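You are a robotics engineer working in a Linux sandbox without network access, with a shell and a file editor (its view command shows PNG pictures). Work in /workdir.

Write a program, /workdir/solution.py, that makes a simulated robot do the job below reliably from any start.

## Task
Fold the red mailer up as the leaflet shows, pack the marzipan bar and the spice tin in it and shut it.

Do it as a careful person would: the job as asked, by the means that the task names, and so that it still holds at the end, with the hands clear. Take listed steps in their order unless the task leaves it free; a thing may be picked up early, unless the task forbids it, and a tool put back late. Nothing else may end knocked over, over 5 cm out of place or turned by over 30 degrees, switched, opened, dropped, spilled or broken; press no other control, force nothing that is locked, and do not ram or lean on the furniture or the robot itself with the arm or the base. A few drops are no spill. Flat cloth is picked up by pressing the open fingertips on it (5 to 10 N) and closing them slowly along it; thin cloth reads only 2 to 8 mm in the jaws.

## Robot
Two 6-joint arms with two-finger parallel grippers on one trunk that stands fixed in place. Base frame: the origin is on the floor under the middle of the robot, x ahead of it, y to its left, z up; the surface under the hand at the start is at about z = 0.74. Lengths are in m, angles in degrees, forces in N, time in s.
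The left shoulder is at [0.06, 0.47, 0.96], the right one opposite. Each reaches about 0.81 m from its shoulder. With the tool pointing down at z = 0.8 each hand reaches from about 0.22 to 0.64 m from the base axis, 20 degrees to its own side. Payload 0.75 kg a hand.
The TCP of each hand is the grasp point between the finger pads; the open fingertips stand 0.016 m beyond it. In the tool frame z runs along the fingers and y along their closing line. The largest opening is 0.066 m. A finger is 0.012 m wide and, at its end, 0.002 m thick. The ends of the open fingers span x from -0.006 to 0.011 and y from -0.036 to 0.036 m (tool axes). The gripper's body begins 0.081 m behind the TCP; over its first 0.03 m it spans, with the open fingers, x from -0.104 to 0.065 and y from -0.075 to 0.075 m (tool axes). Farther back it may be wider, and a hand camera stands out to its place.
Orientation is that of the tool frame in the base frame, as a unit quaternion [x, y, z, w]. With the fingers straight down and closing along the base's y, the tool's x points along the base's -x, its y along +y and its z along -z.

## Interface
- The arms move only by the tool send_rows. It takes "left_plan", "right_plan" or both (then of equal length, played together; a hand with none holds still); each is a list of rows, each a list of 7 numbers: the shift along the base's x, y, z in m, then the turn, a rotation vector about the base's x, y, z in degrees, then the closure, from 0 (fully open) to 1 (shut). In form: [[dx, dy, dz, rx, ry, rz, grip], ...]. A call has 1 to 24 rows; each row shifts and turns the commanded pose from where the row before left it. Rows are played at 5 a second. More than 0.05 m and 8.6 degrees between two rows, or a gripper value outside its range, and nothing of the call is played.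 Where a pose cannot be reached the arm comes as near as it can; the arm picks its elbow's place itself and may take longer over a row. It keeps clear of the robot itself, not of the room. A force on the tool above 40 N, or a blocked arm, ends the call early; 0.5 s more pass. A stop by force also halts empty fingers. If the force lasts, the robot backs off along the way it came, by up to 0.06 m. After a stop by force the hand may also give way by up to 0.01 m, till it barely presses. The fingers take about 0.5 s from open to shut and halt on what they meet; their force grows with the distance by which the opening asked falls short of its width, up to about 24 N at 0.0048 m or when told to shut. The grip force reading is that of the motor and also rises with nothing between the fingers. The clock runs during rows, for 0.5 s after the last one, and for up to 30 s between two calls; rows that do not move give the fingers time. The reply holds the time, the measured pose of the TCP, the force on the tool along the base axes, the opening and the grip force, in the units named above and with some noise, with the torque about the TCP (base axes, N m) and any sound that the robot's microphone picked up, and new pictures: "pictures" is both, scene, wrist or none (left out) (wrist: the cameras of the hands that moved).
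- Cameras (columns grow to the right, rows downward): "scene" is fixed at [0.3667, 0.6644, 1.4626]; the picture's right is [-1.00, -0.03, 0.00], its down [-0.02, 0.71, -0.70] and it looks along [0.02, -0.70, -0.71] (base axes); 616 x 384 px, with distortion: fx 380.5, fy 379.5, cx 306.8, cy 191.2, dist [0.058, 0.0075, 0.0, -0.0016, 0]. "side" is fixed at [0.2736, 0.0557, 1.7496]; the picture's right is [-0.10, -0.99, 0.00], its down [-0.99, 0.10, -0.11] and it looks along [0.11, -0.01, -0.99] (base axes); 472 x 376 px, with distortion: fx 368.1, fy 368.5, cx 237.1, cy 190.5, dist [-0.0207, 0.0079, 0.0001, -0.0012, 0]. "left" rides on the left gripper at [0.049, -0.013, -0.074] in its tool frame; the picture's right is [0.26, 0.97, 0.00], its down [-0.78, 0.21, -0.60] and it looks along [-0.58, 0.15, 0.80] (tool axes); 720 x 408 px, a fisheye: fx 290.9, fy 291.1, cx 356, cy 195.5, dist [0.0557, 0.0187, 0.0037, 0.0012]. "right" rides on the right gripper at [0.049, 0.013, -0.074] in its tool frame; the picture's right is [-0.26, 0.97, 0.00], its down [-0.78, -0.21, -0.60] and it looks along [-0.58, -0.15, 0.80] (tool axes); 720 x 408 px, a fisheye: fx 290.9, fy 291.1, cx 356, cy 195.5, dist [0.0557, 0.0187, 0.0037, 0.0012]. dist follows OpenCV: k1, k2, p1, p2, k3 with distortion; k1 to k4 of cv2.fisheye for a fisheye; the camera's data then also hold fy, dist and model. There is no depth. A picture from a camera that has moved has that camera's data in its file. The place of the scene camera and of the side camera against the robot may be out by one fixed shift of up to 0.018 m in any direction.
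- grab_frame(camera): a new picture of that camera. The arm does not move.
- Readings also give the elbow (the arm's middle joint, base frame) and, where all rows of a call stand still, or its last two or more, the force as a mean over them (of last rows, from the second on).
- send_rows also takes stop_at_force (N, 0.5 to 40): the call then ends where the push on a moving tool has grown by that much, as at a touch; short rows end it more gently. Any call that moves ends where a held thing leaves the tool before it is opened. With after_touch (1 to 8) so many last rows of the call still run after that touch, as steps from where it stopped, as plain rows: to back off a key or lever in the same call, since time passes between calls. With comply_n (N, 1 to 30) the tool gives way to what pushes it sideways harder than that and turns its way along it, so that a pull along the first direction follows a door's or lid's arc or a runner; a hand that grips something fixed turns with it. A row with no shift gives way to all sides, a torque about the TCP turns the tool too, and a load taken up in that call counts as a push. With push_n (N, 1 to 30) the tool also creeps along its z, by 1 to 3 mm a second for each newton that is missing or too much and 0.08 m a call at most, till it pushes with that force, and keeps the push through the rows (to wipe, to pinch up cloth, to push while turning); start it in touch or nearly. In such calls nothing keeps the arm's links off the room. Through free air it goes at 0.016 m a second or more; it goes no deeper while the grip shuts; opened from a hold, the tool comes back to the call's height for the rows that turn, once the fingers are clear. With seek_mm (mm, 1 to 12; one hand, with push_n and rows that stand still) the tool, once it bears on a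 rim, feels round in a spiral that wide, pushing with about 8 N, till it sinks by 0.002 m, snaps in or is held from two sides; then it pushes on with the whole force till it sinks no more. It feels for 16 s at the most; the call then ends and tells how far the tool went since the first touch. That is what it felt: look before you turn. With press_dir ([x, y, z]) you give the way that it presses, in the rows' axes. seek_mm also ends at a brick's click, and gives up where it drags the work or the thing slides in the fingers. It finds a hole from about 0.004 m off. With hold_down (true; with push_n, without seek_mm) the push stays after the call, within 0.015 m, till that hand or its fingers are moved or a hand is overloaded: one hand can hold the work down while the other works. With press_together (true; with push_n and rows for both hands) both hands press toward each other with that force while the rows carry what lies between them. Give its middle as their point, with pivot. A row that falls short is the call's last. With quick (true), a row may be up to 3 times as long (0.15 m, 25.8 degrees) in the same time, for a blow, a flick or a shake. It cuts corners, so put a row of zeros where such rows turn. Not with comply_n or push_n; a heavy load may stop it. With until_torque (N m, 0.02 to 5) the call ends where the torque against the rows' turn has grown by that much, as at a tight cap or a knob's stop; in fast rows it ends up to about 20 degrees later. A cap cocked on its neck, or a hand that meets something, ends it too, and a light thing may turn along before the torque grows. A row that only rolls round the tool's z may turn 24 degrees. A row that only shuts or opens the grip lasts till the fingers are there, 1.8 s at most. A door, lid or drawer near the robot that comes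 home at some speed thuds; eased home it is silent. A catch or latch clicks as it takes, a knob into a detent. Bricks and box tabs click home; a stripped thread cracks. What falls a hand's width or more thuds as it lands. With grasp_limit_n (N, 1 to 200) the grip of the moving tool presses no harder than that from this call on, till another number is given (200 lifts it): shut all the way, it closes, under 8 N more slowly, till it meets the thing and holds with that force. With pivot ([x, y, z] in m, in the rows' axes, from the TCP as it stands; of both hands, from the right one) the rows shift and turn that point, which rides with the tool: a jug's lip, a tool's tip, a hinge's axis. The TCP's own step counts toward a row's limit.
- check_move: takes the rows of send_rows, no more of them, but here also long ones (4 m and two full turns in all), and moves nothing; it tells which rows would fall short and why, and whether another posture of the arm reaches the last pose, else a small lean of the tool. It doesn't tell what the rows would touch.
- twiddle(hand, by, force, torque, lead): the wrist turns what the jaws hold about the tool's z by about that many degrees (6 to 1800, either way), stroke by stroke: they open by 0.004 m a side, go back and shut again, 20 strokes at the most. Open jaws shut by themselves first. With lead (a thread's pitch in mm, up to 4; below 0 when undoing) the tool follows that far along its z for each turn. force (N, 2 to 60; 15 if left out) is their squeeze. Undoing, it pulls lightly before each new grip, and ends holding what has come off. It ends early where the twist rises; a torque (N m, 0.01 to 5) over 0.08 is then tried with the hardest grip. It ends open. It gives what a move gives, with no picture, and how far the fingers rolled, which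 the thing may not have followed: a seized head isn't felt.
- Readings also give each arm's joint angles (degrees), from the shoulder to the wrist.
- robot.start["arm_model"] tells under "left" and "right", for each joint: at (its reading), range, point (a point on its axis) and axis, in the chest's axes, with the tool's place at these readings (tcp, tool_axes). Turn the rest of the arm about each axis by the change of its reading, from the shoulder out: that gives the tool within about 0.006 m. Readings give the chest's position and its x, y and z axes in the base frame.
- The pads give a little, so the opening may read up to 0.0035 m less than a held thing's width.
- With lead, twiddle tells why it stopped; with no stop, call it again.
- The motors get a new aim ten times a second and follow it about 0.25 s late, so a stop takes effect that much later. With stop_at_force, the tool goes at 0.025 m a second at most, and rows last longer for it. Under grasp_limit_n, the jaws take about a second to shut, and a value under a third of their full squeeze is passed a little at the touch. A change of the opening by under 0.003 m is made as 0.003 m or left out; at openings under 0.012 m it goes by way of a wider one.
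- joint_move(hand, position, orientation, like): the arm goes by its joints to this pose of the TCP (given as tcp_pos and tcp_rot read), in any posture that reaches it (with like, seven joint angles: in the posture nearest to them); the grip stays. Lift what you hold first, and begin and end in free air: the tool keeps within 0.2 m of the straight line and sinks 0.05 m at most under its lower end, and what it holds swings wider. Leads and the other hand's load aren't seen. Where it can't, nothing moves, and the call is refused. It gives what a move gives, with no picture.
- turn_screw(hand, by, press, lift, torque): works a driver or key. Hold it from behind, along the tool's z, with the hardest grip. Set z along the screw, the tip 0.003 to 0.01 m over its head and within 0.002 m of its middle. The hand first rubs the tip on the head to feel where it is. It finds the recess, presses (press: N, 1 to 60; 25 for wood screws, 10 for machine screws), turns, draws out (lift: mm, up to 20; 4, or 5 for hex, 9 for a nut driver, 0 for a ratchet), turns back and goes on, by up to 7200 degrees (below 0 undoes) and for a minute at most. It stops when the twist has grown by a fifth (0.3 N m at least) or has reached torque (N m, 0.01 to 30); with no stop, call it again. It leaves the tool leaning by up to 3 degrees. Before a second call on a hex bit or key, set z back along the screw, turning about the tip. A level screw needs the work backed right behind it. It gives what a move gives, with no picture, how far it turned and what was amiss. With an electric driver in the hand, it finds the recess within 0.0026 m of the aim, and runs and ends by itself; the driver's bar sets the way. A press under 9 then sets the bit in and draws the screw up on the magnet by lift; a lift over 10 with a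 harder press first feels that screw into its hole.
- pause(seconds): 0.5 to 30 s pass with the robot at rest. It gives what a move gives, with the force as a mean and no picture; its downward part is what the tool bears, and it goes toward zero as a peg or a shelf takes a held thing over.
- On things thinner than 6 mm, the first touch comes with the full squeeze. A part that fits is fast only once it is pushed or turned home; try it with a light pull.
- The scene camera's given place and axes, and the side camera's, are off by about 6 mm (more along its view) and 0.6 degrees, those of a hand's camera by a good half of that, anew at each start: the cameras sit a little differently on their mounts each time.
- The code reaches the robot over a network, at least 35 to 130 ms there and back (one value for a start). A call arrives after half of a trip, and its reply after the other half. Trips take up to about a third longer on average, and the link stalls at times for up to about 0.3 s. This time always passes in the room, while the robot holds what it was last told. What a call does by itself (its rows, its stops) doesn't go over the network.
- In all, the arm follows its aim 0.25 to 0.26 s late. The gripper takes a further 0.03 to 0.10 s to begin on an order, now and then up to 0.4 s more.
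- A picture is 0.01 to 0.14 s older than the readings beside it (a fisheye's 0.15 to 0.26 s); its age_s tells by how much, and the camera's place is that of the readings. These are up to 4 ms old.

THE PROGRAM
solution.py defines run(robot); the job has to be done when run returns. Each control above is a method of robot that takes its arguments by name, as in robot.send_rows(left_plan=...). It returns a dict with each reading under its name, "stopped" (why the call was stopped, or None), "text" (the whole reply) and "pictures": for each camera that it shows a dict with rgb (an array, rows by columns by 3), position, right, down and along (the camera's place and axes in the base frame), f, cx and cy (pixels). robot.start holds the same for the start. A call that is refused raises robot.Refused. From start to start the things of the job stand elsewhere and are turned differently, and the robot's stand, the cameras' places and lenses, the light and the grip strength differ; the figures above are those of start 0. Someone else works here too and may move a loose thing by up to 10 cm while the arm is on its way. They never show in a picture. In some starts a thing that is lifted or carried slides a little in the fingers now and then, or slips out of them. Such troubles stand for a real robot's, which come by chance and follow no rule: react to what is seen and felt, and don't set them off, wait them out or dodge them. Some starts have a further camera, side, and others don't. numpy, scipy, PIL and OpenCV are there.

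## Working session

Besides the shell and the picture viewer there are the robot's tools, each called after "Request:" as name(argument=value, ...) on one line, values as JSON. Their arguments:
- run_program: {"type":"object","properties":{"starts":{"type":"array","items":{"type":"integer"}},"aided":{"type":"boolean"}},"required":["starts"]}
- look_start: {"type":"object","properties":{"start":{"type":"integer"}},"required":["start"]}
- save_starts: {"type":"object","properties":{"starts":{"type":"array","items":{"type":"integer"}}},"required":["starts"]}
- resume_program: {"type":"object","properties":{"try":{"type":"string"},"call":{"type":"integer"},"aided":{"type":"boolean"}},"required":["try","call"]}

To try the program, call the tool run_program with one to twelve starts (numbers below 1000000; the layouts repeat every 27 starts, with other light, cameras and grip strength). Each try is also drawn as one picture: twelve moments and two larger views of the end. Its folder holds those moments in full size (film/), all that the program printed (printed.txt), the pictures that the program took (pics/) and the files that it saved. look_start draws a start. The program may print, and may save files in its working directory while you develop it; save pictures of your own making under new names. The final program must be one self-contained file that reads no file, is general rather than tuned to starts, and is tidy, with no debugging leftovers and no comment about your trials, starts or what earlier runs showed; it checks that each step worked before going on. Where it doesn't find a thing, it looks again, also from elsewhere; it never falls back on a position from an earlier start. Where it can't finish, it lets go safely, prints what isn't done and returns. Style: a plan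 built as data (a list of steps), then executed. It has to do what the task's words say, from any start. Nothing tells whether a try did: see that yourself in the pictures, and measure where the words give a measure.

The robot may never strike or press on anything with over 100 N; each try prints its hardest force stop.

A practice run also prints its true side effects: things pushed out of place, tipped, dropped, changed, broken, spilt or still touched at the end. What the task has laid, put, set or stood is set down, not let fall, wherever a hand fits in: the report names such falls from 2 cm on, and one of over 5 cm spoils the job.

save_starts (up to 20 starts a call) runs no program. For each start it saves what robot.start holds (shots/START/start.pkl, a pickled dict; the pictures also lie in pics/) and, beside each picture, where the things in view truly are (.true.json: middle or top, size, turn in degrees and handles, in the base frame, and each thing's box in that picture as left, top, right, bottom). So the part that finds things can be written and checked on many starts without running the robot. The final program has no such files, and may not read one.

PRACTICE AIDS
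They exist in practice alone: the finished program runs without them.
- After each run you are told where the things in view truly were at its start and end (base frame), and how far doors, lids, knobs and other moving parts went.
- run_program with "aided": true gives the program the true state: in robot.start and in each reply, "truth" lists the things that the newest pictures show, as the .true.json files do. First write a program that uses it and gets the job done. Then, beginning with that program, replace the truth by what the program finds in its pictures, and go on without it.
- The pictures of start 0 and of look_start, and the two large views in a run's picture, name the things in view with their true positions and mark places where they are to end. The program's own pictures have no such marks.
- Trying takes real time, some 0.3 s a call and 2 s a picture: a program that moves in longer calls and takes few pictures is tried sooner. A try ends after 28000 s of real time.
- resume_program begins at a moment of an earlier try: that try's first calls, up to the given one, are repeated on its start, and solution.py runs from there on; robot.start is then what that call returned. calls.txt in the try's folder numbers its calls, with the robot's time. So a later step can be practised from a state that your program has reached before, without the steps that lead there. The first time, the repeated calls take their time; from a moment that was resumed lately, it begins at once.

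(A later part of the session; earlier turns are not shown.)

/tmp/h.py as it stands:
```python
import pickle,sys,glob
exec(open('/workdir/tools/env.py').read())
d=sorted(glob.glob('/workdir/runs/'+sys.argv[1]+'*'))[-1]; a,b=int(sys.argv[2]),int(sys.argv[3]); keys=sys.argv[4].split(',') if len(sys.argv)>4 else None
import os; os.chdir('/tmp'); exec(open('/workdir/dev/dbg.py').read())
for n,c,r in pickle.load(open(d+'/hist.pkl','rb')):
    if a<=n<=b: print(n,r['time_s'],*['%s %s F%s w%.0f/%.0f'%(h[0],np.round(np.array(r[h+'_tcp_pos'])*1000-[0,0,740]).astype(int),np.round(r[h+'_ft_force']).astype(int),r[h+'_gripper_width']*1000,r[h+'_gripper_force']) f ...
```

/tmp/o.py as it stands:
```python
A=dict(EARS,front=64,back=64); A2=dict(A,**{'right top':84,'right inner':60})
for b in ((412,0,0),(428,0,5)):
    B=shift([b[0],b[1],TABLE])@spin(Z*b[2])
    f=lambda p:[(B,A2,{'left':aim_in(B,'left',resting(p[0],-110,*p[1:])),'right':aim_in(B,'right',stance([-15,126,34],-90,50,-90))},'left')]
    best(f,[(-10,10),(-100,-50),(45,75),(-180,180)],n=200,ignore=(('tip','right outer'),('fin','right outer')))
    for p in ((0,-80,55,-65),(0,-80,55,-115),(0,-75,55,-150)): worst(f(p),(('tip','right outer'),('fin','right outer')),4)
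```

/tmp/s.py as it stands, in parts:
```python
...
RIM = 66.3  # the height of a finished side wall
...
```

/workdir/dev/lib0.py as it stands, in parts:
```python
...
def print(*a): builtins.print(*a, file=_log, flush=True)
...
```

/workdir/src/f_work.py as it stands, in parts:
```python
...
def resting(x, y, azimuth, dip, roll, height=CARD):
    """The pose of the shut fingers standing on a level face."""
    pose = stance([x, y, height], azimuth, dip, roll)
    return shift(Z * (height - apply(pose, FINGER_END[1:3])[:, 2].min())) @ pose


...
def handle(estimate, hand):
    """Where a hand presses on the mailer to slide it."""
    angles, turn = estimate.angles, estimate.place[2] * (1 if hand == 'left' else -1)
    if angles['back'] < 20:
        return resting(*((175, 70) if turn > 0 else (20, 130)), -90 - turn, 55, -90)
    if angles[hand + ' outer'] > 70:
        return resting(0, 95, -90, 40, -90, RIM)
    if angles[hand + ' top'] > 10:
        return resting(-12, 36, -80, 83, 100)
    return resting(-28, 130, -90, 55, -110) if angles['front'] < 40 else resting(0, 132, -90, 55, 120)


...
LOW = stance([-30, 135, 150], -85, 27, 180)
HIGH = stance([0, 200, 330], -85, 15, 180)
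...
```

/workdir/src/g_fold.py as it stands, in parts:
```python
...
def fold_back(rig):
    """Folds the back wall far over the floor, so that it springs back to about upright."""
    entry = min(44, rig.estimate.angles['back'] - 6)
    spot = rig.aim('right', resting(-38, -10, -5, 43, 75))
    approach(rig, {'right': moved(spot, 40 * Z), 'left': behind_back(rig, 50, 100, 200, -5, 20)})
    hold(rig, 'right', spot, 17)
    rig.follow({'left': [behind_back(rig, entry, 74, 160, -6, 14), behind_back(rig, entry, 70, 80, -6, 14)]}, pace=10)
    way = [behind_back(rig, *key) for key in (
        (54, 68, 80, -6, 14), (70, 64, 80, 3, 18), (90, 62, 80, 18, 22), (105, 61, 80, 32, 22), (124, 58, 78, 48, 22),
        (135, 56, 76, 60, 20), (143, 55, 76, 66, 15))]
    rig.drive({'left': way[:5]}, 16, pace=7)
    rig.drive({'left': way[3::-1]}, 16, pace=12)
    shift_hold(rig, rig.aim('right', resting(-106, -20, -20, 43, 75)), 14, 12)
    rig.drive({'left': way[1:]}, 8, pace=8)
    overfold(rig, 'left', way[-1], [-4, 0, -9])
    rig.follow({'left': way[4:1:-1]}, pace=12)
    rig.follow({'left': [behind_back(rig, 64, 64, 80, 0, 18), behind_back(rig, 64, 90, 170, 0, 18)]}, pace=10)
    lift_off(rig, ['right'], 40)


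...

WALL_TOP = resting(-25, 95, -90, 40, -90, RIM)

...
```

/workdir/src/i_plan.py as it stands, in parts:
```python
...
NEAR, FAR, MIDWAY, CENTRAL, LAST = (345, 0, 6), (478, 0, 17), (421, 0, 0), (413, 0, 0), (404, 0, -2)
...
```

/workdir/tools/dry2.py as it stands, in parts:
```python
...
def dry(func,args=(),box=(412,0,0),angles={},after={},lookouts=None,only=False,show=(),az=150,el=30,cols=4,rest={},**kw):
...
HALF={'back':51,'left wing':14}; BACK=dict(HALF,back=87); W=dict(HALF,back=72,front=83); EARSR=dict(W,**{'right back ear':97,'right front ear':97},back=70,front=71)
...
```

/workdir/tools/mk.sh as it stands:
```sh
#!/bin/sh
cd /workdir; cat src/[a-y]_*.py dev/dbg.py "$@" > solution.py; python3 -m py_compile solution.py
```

```bash
cd /workdir; cat src/c_track.py; cat tools/env.py tools/h.py tools/st.py
```

```text
# ---------------------------------------------------------------- seeing

FINGER_END = np.array([[10.62, 8.85, 4], [9.27, 0.08, 16], [-1.12, 0, 16], [-5.3, 1.11, 4]])
FINGER = ((16, (-1, 9.3), 0, 2), (4, (-5.3, 11), 0.5, 9), (-55, (-30, 25), 3, 29), (-75, (-30, 25), 3, 30))  # z, x, y
TIP = np.array([4.0, 0, 16])

TABLE_TINT = np.array([100, 122, 138]) / 120
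COARSE = 3  # searches work on pictures this much smaller


def clear_part(picture, opening, mount):
    """Which pixels lie in the lens's circle and clear of the hand's own fingers."""
    height, width = picture['rgb'].shape[:2]
    clear = np.zeros((height, width), np.uint8)
    cv2.circle(clear, (int(picture['cx']), int(picture['cy'])), 340, 1, -1)
    cv2.rectangle(clear, (0, 0), (width - 1, height - 1), 0, 5)
    for side in (-1, 1):
        cuts = [np.array([[x, side * (opening / 2 + y), z] for x in across for y in (inner, outer)])
                for z, across, inner, outer in FINGER]
        for a, b in zip(cuts[:-1], cuts[1:]):
            for part in np.arange(0, 1, 0.125):
                corners = np.vstack([a + (b - a) * share for share in (part, part + 0.125)])
                pixels = np.int32(to_pixels(picture, apply(inverse(mount), corners)))
                cv2.fillConvexPoly(clear, cv2.convexHull(pixels), 0)
    return cv2.erode(clear, np.ones((5, 5))) > 0


def shows(mask, pixels):
    return sample(mask.astype(np.float32), pixels) > 0.5


def filled(mask):
    """The mask without its specks and thin stripes, and with any lettering in it filled in."""
    mask = cv2.morphologyEx(mask.astype(np.uint8), cv2.MORPH_OPEN, np.ones((3, 3)))
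    return cv2.morphologyEx(mask, cv2.MORPH_CLOSE, cv2.getStructuringElement(cv2.MORPH_ELLIPSE, (13, 13))) > 0


class View:
    """A hand camera's picture, with the arm's joint readings and a sorting of its colours."""

    def __init__(self, hand, picture, q, opening, mount):
        self.hand, self.picture, self.q, self.opening = hand, picture, q, opening
        self.clear = clear_part(picture, opening, mount)
        rgb = cv2.GaussianBlur(picture['rgb'].astype(np.float32), (0, 0), 0.8)
        tint = rgb / (rgb.mean(2, keepdims=True) + 1)
        bluish = (tint[..., 1] - tint[..., 0] > 0.07) & (tint[..., 2] - tint[..., 0] > 0.06) & (rgb.mean(2) > 70)
        if bluish.sum() > 5000:
            rgb *= (TABLE_TINT / np.median(tint[bluish], 0)).astype(np.float32)
        self.light, self.warmth = np.log(rgb.max(2) + 10), rgb @ [1, -0.5, -0.5]
        rgb *= self.clear[..., None]
        total = rgb.sum(2) + 30
        r, g, b = rgb.transpose(2, 0, 1) / total
        self.red = (r - g > 0.14) & (g - b < 0.09)
        self.table = (b - r > 0.045) & (g - r > 0.02) & (g - b < 0.02) & (total > 110)
        self.green = filled((g - np.maximum(r, b) > 0.05) & (total > 70))
        self.cream = filled((r - b > 0.035) & (g - b > 0.02) & (r - g > -0.04) & ~self.red & (total > 230))
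        self.ground = self.table | (total > 500) & (rgb.min(2) > 0.8 * rgb.max(2))
        beige = (g - b - 0.13 * np.clip(r - g, 0, None)).clip(0) * total * (r > g)
        self.cuts = cv2.morphologyEx(beige, cv2.MORPH_TOPHAT, np.ones((13, 13))) / 20
        near_cuts = cv2.GaussianBlur(cv2.dilate(self.cuts - 0.4, np.ones((5, 5))).clip(0, 1), (0, 0), 2)
        self.stripe_evidence = 8 * near_cuts - 3 * (self.red | self.ground)

    def evidence(self, pro, contra):
        """A small picture: 1 where a thing's colour shows, -1 where something else does, 0 where it may be hidden."""
        return cv2.resize(pro - (contra & ~pro).astype(np.float32), None, fx=1 / COARSE, fy=1 / COARSE,
                          interpolation=cv2.INTER_AREA)

    def inside(self, pixels):
        return shows(self.clear, pixels)


def find_mount(view, mount):
    """How the camera sits shifted on its mount, from the outline of the open fingertips."""
    points, normals = [], []

    def pixels(where):
        return to_pixels(view.picture, apply(inverse(mount), where))

    for side in (-1, 1):
        corners = (FINGER_END + Y * view.opening / 2) * [1, side, 1]
        for a, b in zip(corners[:-1], corners[1:]):
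            normal = unit((pixels(b) - pixels(a))[::-1] * [1, -1])
            points += list(np.linspace(a, b, 11)[1:-1])
            normals += [normal * np.sign(normal @ (pixels(a) - pixels(corners.mean(0))))] * 9
    points, normals, steps = np.array(points), np.array(normals), np.arange(-12, 12.1, 0.8)
    moves = np.stack(np.meshgrid(steps, steps, steps * 1.6), -1).reshape(-1, 3) @ mount[:3, :3].T
    tried = pixels(points[::2] - moves[:, None])
    contrast = sample(view.light, tried + 2.5 * normals[::2]) - sample(view.light, tried - 2.5 * normals[::2])
    move = moves[np.clip(contrast, -0.1, 0.35).mean(1).argmax()]
    for reach in (4, 2.5):
        along, start = np.linspace(-reach, reach, 17), pixels(points - move)
        rise = np.diff(np.exp(sample(view.light, start[:, None] + along[:, None] * normals[:, None])), axis=1)
        weight = np.clip(rise, 0, None)**3 + 1e-9
        seen = start + normals * (weight @ (along[1:] + along[:-1]) / 2 / weight.sum(1))[:, None]
        move = least_squares(lambda m: ((pixels(points - m) - seen) * normals).sum(1), move, loss='cauchy',
                             f_scale=0.5).x
    return move


def twists(axes, points):
    """Per degree, the twists of turns about these axes through these points."""
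    return np.c_[axes, np.cross(points, axes)] * RAD


def slides(directions):
    return np.c_[0 * directions, directions]


class Estimate:
    """What is known of the arms' true geometry, the mailer's place and its creases, with the uncertainty of it."""

    # Per arm: joint offsets, the base's shift and tilt, link lengths, the camera's turn and shift, its lens, edge bias.
    ARM = np.r_[[1.4] * 6, [3.0] * 3, [0.7] * 3, [2.0] * 2, [0.35] * 3, [0.4] * 3, 0.7, 0.5]
    BOX = 2 * len(ARM)
    FOLD = BOX + 6

    def __init__(self, mounts):
        self.mounts, self.handled = mounts, set()
        self.mean = np.zeros(self.FOLD + len(CREASES))
        self.mean[self.BOX + 2] = TABLE
        self.cov = np.diag(np.r_[self.ARM, self.ARM, 15, 15, 0.05, 0.02, 0.02, 5, [0.1] * len(CREASES)]**2)
        self.calibration = self.mean.copy(), self.cov.copy()

    def arm(self, hand):
        start = HANDS.index(hand) * len(self.ARM)
        return slice(start, start + len(self.ARM))

    def stand(self, hand):
        own = self.mean[self.arm(hand)]
        return shift(own[6:9]) @ spin(own[9:12], SHOULDER[hand])

    def tool(self, hand, q):
        """Where the tool truly is at these joint readings."""
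        own = self.mean[self.arm(hand)]
        return self.stand(hand) @ forward(hand, q + own[:6], own[12:14])[0]

    def joints(self, hand, pose):
        """The joint readings at which the tool truly is at this pose."""
        own = self.mean[self.arm(hand)]
        return backward(hand, inverse(self.stand(hand)) @ pose, own[12:14]) - own[:6]

    def camera(self, view):
        own = self.mean[self.arm(view.hand)]
        return self.tool(view.hand, view.q) @ shift(own[17:20]) @ spin(own[14:17], TIP) @ self.mounts[view.hand]

    @property
    def box(self):
        place = self.mean[self.BOX:self.FOLD]
        return shift(place[:3]) @ spin([*place[3:5], 0]) @ spin(Z * place[5])

    @property
    def place(self):
        return self.mean[self.BOX + np.array([0, 1, 5])]

    @property
    def angles(self):
        return dict(zip(CREASES, self.mean[self.FOLD:]))

    def forget(self, index, spread, value=None):
        self.cov[index, :] = self.cov[:, index] = 0
        self.cov[index, index] = spread**2
        if value is not None:
            self.mean[index] = value

    def expect(self, crease, angle, spread):
        self.handled.add(crease)
        self.forget(self.FOLD + CREASES.index(crease), spread, angle)

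    def put(self, place, distance, turn):
        """The mailer stands at this x, y and yaw, within about this much."""
        for index, value, spread in zip((0, 1, 5), place, (distance, distance, turn)):
            self.forget(self.BOX + index, spread, value)

    def loosened(self):
        """A copy to be fitted to new pictures: it has the arms as calibrated, and the creases may have given."""
        result = deepcopy(self)
        result.mean, result.cov = deepcopy(self.calibration)
        result.put(self.place, 4, 2)
        for crease in self.handled:
            result.expect(crease, self.angles[crease], 3)
        return result

    def camera_twists(self, view):
        own, stand = self.mean[self.arm(view.hand)], self.stand(view.hand)
        pose, axes, points = forward(view.hand, view.q + own[:6], own[12:14])
        pose, axes, points = stand @ pose, axes @ stand[:3, :3].T, apply(stand, points)
        return np.vstack([twists(axes, points), slides(np.eye(3)), twists(np.eye(3), points[0]),
                          slides(unit(np.diff(points[1:4], axis=0))),
                          twists(pose[:3, :3].T, apply(pose, TIP)), slides(pose[:3, :3].T)])

    def lens(self, view):
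        return np.array([view.picture['cx'], view.picture['cy']]), 1 + self.mean[self.arm(view.hand)][20] / 100

    def pixels(self, view, eye, points):
        centre, scale = self.lens(view)
        return (to_pixels(view.picture, apply(inverse(eye), points)) - centre) * scale + centre

    def placed(self, changed=()):
        box = self.box
        return {name: box @ pose for name, pose in fold_up({**self.angles, **dict(changed)}).items()}

    def edges(self, view, eye):
        """The points of the panels' rims that are in view: their places, pixels, normals in the picture and panels,
        whether each stands against the background, and how wide the card's cut face shows there."""
        poses, parts = self.placed(), []
        for name, panel in PANELS.items():
            pose, sight = poses[name], unit(apply(inverse(poses[name]), eye[:3, 3]) - panel.rim)
            facing, face = (sight * panel.outward).sum(1), np.sign(sight[:, 2:]) * Z
            level = np.where(facing > 0, -1.0 * ~panel.cut, 1)[:, None] * face
            parts.append((apply(pose, panel.rim + level * CARD / 2), np.cross(panel.outward, Z) @ pose[:3, :3].T,
                          (panel.outward - np.sign(facing)[:, None] * face) @ pose[:3, :3].T,
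                          np.full(len(facing), name), facing * panel.cut * CARD))
        points, along, outward, owner, band = map(np.concatenate, zip(*parts))
        pixels = self.pixels(view, eye, points)
        normals = unit((self.pixels(view, eye, points + along) - pixels)[:, ::-1] * [1, -1])
        normals *= np.sign(((self.pixels(view, eye, points + outward) - pixels) * normals).sum(1))[:, None]
        centre, scale = self.lens(view)
        distance = np.linalg.norm(points - eye[:3, 3], axis=1)
        band = band.clip(0) * view.picture['f'] / distance
        probes = pixels + np.array([0 * band, band / 2 + 2, band / 2 + 5])[..., None] * normals
        rays = to_rays(view.picture, (probes - centre) / scale + centre).reshape(-1, 3) @ eye[:3, :3].T
        hits = first_hit(poses, eye[:3, 3], rays).reshape(3, -1)
        keep = view.inside(pixels) & (hits[0] > distance - 4)
        return [a[keep] for a in (points, pixels, normals, owner, np.isinf(hits[1:]).all(0), band)]

    def compare(self, view, eye, reach):
        """How far the seen edges lie from the expected ones, how that changes with the estimate and the eye,
        and how many pixels a mm is there."""
        points, pixels, normals, owner, free, band = self.edges(view, eye)
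        gap = np.r_[outline_gaps(view, pixels, normals, reach), cut_gaps(view, pixels, normals, min(reach, 8))]
        found = np.r_[free, (band > 2) & (reach < 15)] & np.isfinite(gap)
        bias = (np.arange(len(gap)) < len(free))[found]
        points, pixels, normals, owner = (np.concatenate([a, a])[found] for a in (points, pixels, normals, owner))
        slope = np.stack([((self.pixels(view, eye, points + e * 0.1) - pixels) * normals).sum(1) * 10
                          for e in np.eye(3)], 1)
        wrench, poses = np.c_[np.cross(points, slope), slope], self.placed()
        rates = np.zeros((len(points), len(self.mean)))
        rates[:, self.arm(view.hand)] = np.c_[-wrench @ self.camera_twists(view).T,
                                              ((pixels - self.lens(view)[0]) * normals).sum(1) / 100, bias]
        rates[:, self.BOX:self.FOLD] = wrench @ np.vstack([slides(np.eye(3)), twists(np.eye(3), self.box[:3, 3])]).T
        for index, crease in enumerate(CREASES, self.FOLD):
            panel, pose = PANELS[crease], poses[crease]
            twist = twists(pose[None, :3, :3] @ panel.axis, apply(pose, panel.crease))[0]
            rates[:, index] = wrench @ twist * np.isin(owner, carried_by(crease))
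        wobble = -wrench @ np.vstack([slides(np.eye(3)), twists(np.eye(3), eye[:3, 3])]).T
        gap = gap[found] - bias * self.mean[self.arm(view.hand)][21]
        return gap, np.c_[rates, wobble], np.linalg.norm(slope, axis=1)

    def update(self, views, reaches=(12, 8, 6, 4, 3, 3), eyes=None, wobble=(0.4, 0.15)):
        """Fits the estimate to the edges in these pictures; eyes are first guesses of the cameras' poses."""
        size = len(self.mean)
        prior = np.r_[self.mean, np.zeros(6 * len(views))]
        state = prior.copy()
        for i, (view, eye) in enumerate(zip(views, eyes or ())):
            known = self.camera(view)
            state[size + 6 * i:size + 6 * i + 6] = *(eye - known)[:3, 3], *rotation_vector(eye @ inverse(known))
        certainty = np.diag(np.r_[np.zeros(size), np.tile(np.repeat(wobble, 3), len(views))**-2.0])
        certainty[:size, :size] = np.linalg.inv(self.cov)
        for reach in reaches:
            normal, pull = certainty.copy(), certainty @ (prior - state)
            for i, view in enumerate(views):
                own, eye = np.r_[size + 6 * i:size + 6 * i + 6], self.camera(view)
                eye = shift(state[own[:3]]) @ spin(state[own[3:]], eye[:3, 3]) @ eye
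                (gap, rates, scale), columns = self.compare(view, eye, reach), np.r_[:size, own]
                slack = np.maximum(reach / 3, 0.7 * scale)
                weight = 1 / (1 + (gap / slack)**2)**2 / (1.5 + slack)**2
                normal[np.ix_(columns, columns)] += rates.T @ (rates * weight[:, None])
                pull[columns] += rates.T @ (gap * weight)
            state += np.linalg.solve(normal, pull)
            self.mean = state[:size].copy()
        self.cov = np.linalg.inv(normal)[:size, :size]

    def agreement(self, views, margin=4, without=()):
        """How many points of the expected outline these pictures bear out, and how many they gainsay."""
        borne = gainsaid = 0
        for view in views:
            _, pixels, normals, owner, free, band = self.edges(view, self.camera(view))
            free &= ~np.isin(owner, without)
            inner, outer = (pixels + way * (band / 2 + margin)[:, None] * normals for way in (-1, 1))
            borne += (free & shows(view.red, inner) & shows(view.ground, outer)).sum()
            gainsaid += (free & (shows(view.ground, inner) | shows(view.red, outer))).sum()
        return borne, gainsaid


def outline_gaps(view, pixels, normals, reach):
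    """How far along each normal the red gives way to the background."""
    steps = np.arange(-reach - 4, reach + 4.1)
    line = pixels[:, None] + steps[:, None] * normals[:, None]
    red, ground = shows(view.red, line), shows(view.ground, line)
    border = red[:, 1:-7] & red[:, 3:-5] & ~red[:, 4:-4] & ground[:, 7:-1] & ground[:, 8:]
    best = np.where(border, abs(steps[4:-4] - 0.5), np.inf).argmin(1)
    near = steps[4:-4][best, None] - 0.5 + np.linspace(-3, 3, 13)
    drop = -np.diff(sample(view.warmth, pixels[:, None] + near[..., None] * normals[:, None]), axis=1)
    weight = np.clip(drop, 0, None)**2 + 1e-6
    return np.where(border.any(1), (weight * (near[:, 1:] + near[:, :-1]) / 2).sum(1) / weight.sum(1), np.nan)


def cut_gaps(view, pixels, normals, reach):
    """How far along each normal the pale stripe of a cut face lies."""
    steps = np.arange(-reach - 3, reach + 3.1)
    line, along = pixels[:, None] + steps[:, None] * normals[:, None], normals[:, None, ::-1] * [1, -1]
    stripe = np.mean([sample(view.cuts, line + aside * along) for aside in (-3, -1.5, 0, 1.5, 3)], 0)
    best = 3 + (stripe * np.exp(-(steps / reach)**2 / 2))[:, 3:-3].argmax(1)[:, None] + np.arange(-3, 4)
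    weight = np.take_along_axis(stripe, best, 1)**2 + 1e-9
    return np.where(weight[:, 3] > 0.3, (weight * steps[best]).sum(1) / weight.sum(1), np.nan)
import sys, glob, pickle, time, json
sys.path.insert(0,'/workdir/tools')
for _f in sorted(glob.glob('/workdir/src/[a-y]_*.py')): exec(compile(open(_f).read(),_f,'exec'))
from load import load
np.set_printoptions(precision=2, suppress=True, linewidth=200)
def draw(E, view, eye=None):
    im=view.picture['rgb'][...,::-1].copy(); eye=E.camera(view) if eye is None else eye
    P,U,N,O,free,band=E.edges(view,eye)
    for u,f,b in zip(U,free,band): cv2.circle(im,(int(round(u[0])),int(round(u[1]))),1,(0,255,255) if f else (0,255,0) if b>2 else (255,255,255),-1)
    return im[::-1,::-1].copy()
def sheet(ims,cols=2,name='out/a.png',width=1600):
    ims=list(ims)
    while len(ims)%cols: ims.append(np.zeros_like(ims[0]))
    g=np.vstack([np.hstack(ims[i:i+cols]) for i in range(0,len(ims),cols)])
    if g.shape[1]>width: g=cv2.resize(g,None,fx=width/g.shape[1],fy=width/g.shape[1],interpolation=cv2.INTER_AREA)
    cv2.imwrite('/workdir/'+name,g)
def saved(f):
    h,pic,q,w,e,truth,qs,ws=pickle.load(open(f,'rb')); E=Estimate(e['mounts']); vars(E).update(e); return View(h,pic,q,w,E.mounts[h]),E,truth

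import os; _cwd=os.getcwd(); os.chdir('/tmp'); exec(open('/workdir/dev/dbg.py').read().split('class Spy')[0]); os.chdir(_cwd)
def true_place(T):
    m=[t for t in things({'truth':T}) if t['name']=='red mailer']
    return np.array([m[0]['centre'][0]*1000,m[0]['centre'][1]*1000,m[0]['yaw']+90]) if m else None
def true_angles(T): return {LONG[k]:v for k,v in ang({'truth':T}).items()}
BRIEF={v:k for k,v in LONG.items()}
def folder(run): return sorted(glob.glob('/workdir/runs/'+run+'*'))[-1] if run[-1]=='_' or '_' not in run else '/workdir/runs/'+run.replace('_','_start')
def history(run):
    f=open(folder(run)+'/hist.pkl','rb')
    while True:
        try: yield pickle.load(f)
        except EOFError: return
def est(e): E=Estimate(e['mounts']); vars(E).update(e); return E
def dumped(f):
    vs,rest,truth=pickle.load(open(f,'rb')); rest=[est(x) if isinstance(x,dict) and 'mounts' in x else x for x in rest]; d=os.path.dirname(f)
    grabs=[int(l.split()[0]) for l in open(d+'/calls.txt') if 'grab_frame' in l]; files=[f for f in sorted(glob.glob(d+'/pics/*.png'),key=lambda f:int(os.path.basename(f).split('_')[0])) if not os.path.basename(f).startswith('000')]
    name=dict(zip(grabs[::-1],files[::-1]))
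    return [View(h,dict(p,rgb=cv2.imread(name[n])[...,::-1].copy()),q,w,rest[0].mounts[h]) for h,n,p,q,w in vs],rest,truth
# h.py RUN a b keys hands
import pickle,sys,glob
exec(open('/workdir/tools/env.py').read())
np.set_printoptions(formatter={'float':lambda v:'%.0f'%v})
a,b=int(sys.argv[2]),int(sys.argv[3]); keys=sys.argv[4].split(',') if len(sys.argv)>4 else None; hs=sys.argv[5] if len(sys.argv)>5 else 'lr'
for n,k,step,where,tips,place,c,r in history(sys.argv[1]):
    if a<=n<=b and k!='grab_frame': print(n,'>'.join(w for w in where if w.split(':')[0] not in('call','send','_attempt','attempt'))[:44],*['%s%s m%s w%.0f'%(h[0],tips[h][0],tips[h][0]-tips[h][1],r[h+'_gripper_width']*1000) for h in HANDS if h[0] in hs],tr(r,keys))
# usage: st.py RUN:call ... -> dev/st.py with STATES
import sys,pickle,zlib,base64,glob
out={}
for a in sys.argv[1:]:
    r,n=a.split(':'); d=glob.glob('/workdir/runs/'+r+'*')[0]; raw=open(f'{d}/state_{int(n):04d}.pkl','rb').read(); s=pickle.loads(raw)
    out[s[4:6]]=base64.b64encode(zlib.compress(raw)).decode(); print(d.split('/')[-1],'call',s[2],'step',s[3],'t',s[4])
open('/workdir/dev/st.py','w').write('STATES = %r\n'%out)
```

```bash
cd /workdir; python3 - <<'E'
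s=open('src/g_fold.py').read()
s=s.replace("resting(-38, -10, -5, 43, 75)","resting(-38, -10, -5, 46, 66)").replace("resting(-106, -20, -20, 43, 75)","resting(-106, -20, -20, 44, 60)")
open('src/g_fold.py','w').write(s)
E
cat > /tmp/d.py <<'E'
dry(fold_back,(),FAR,HALF,BACK)
for v in ((40,-90),(40,-120),(42,-120),(43,-60),(47,-90),(46,-105)):
    WALL_TOP = resting(-25, 95, -90, *v, RIM); print(v)
    dry(fold_tuck,(),LAST,WINGS,TUCK,[LOW,HIGH]); dry(shut_lid,(),LAST,TUCK,SHUT,[LOW,HIGH])
E
python3 tools/dry2.py "$(cat /tmp/d.py)" 2>&1 | cut -c1-420
```

```text
fold_back[] (478, 0, 17): r:rail/tuck -1..-1 @36/143-40
(40, -90)
fold_tuck[] (404, 0, -2): 
shut_lid[] (404, 0, -2): 
(40, -120)
fold_tuck[] (404, 0, -2): 
shut_lid[] (404, 0, -2): 
(42, -120)
fold_tuck[] (404, 0, -2): 
shut_lid[] (404, 0, -2): 
(43, -60)
fold_tuck[] (404, 0, -2): 
shut_lid[] (404, 0, -2): 
(47, -90)
fold_tuck[] (404, 0, -2): 
shut_lid[] (404, 0, -2): 
(46, -105)
fold_tuck[] (404, 0, -2): 
shut_lid[] (404, 0, -2): 
```

```bash
cd /workdir; sed -i 's/WALL_TOP = resting(-25, 95, -90, 40, -90, RIM)/WALL_TOP = resting(-25, 95, -90, 47, -90, RIM)/' src/g_fold.py; sed -i 's/return resting(0, 95, -90, 40, -90, RIM)/return resting(0, 95, -90, 47, -90, RIM)/' src/f_work.py; tools/mk.sh dev/o.py; grep -n "47, -90" solution.py; tail -2 solution.py
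```

```text
1145:        return resting(0, 95, -90, 47, -90, RIM)
1535:WALL_TOP = resting(-25, 95, -90, 47, -90, RIM)
    log('END', spy.n, RIG[0].reply['time_s'], tr(spy.last))
STOP = 99
```

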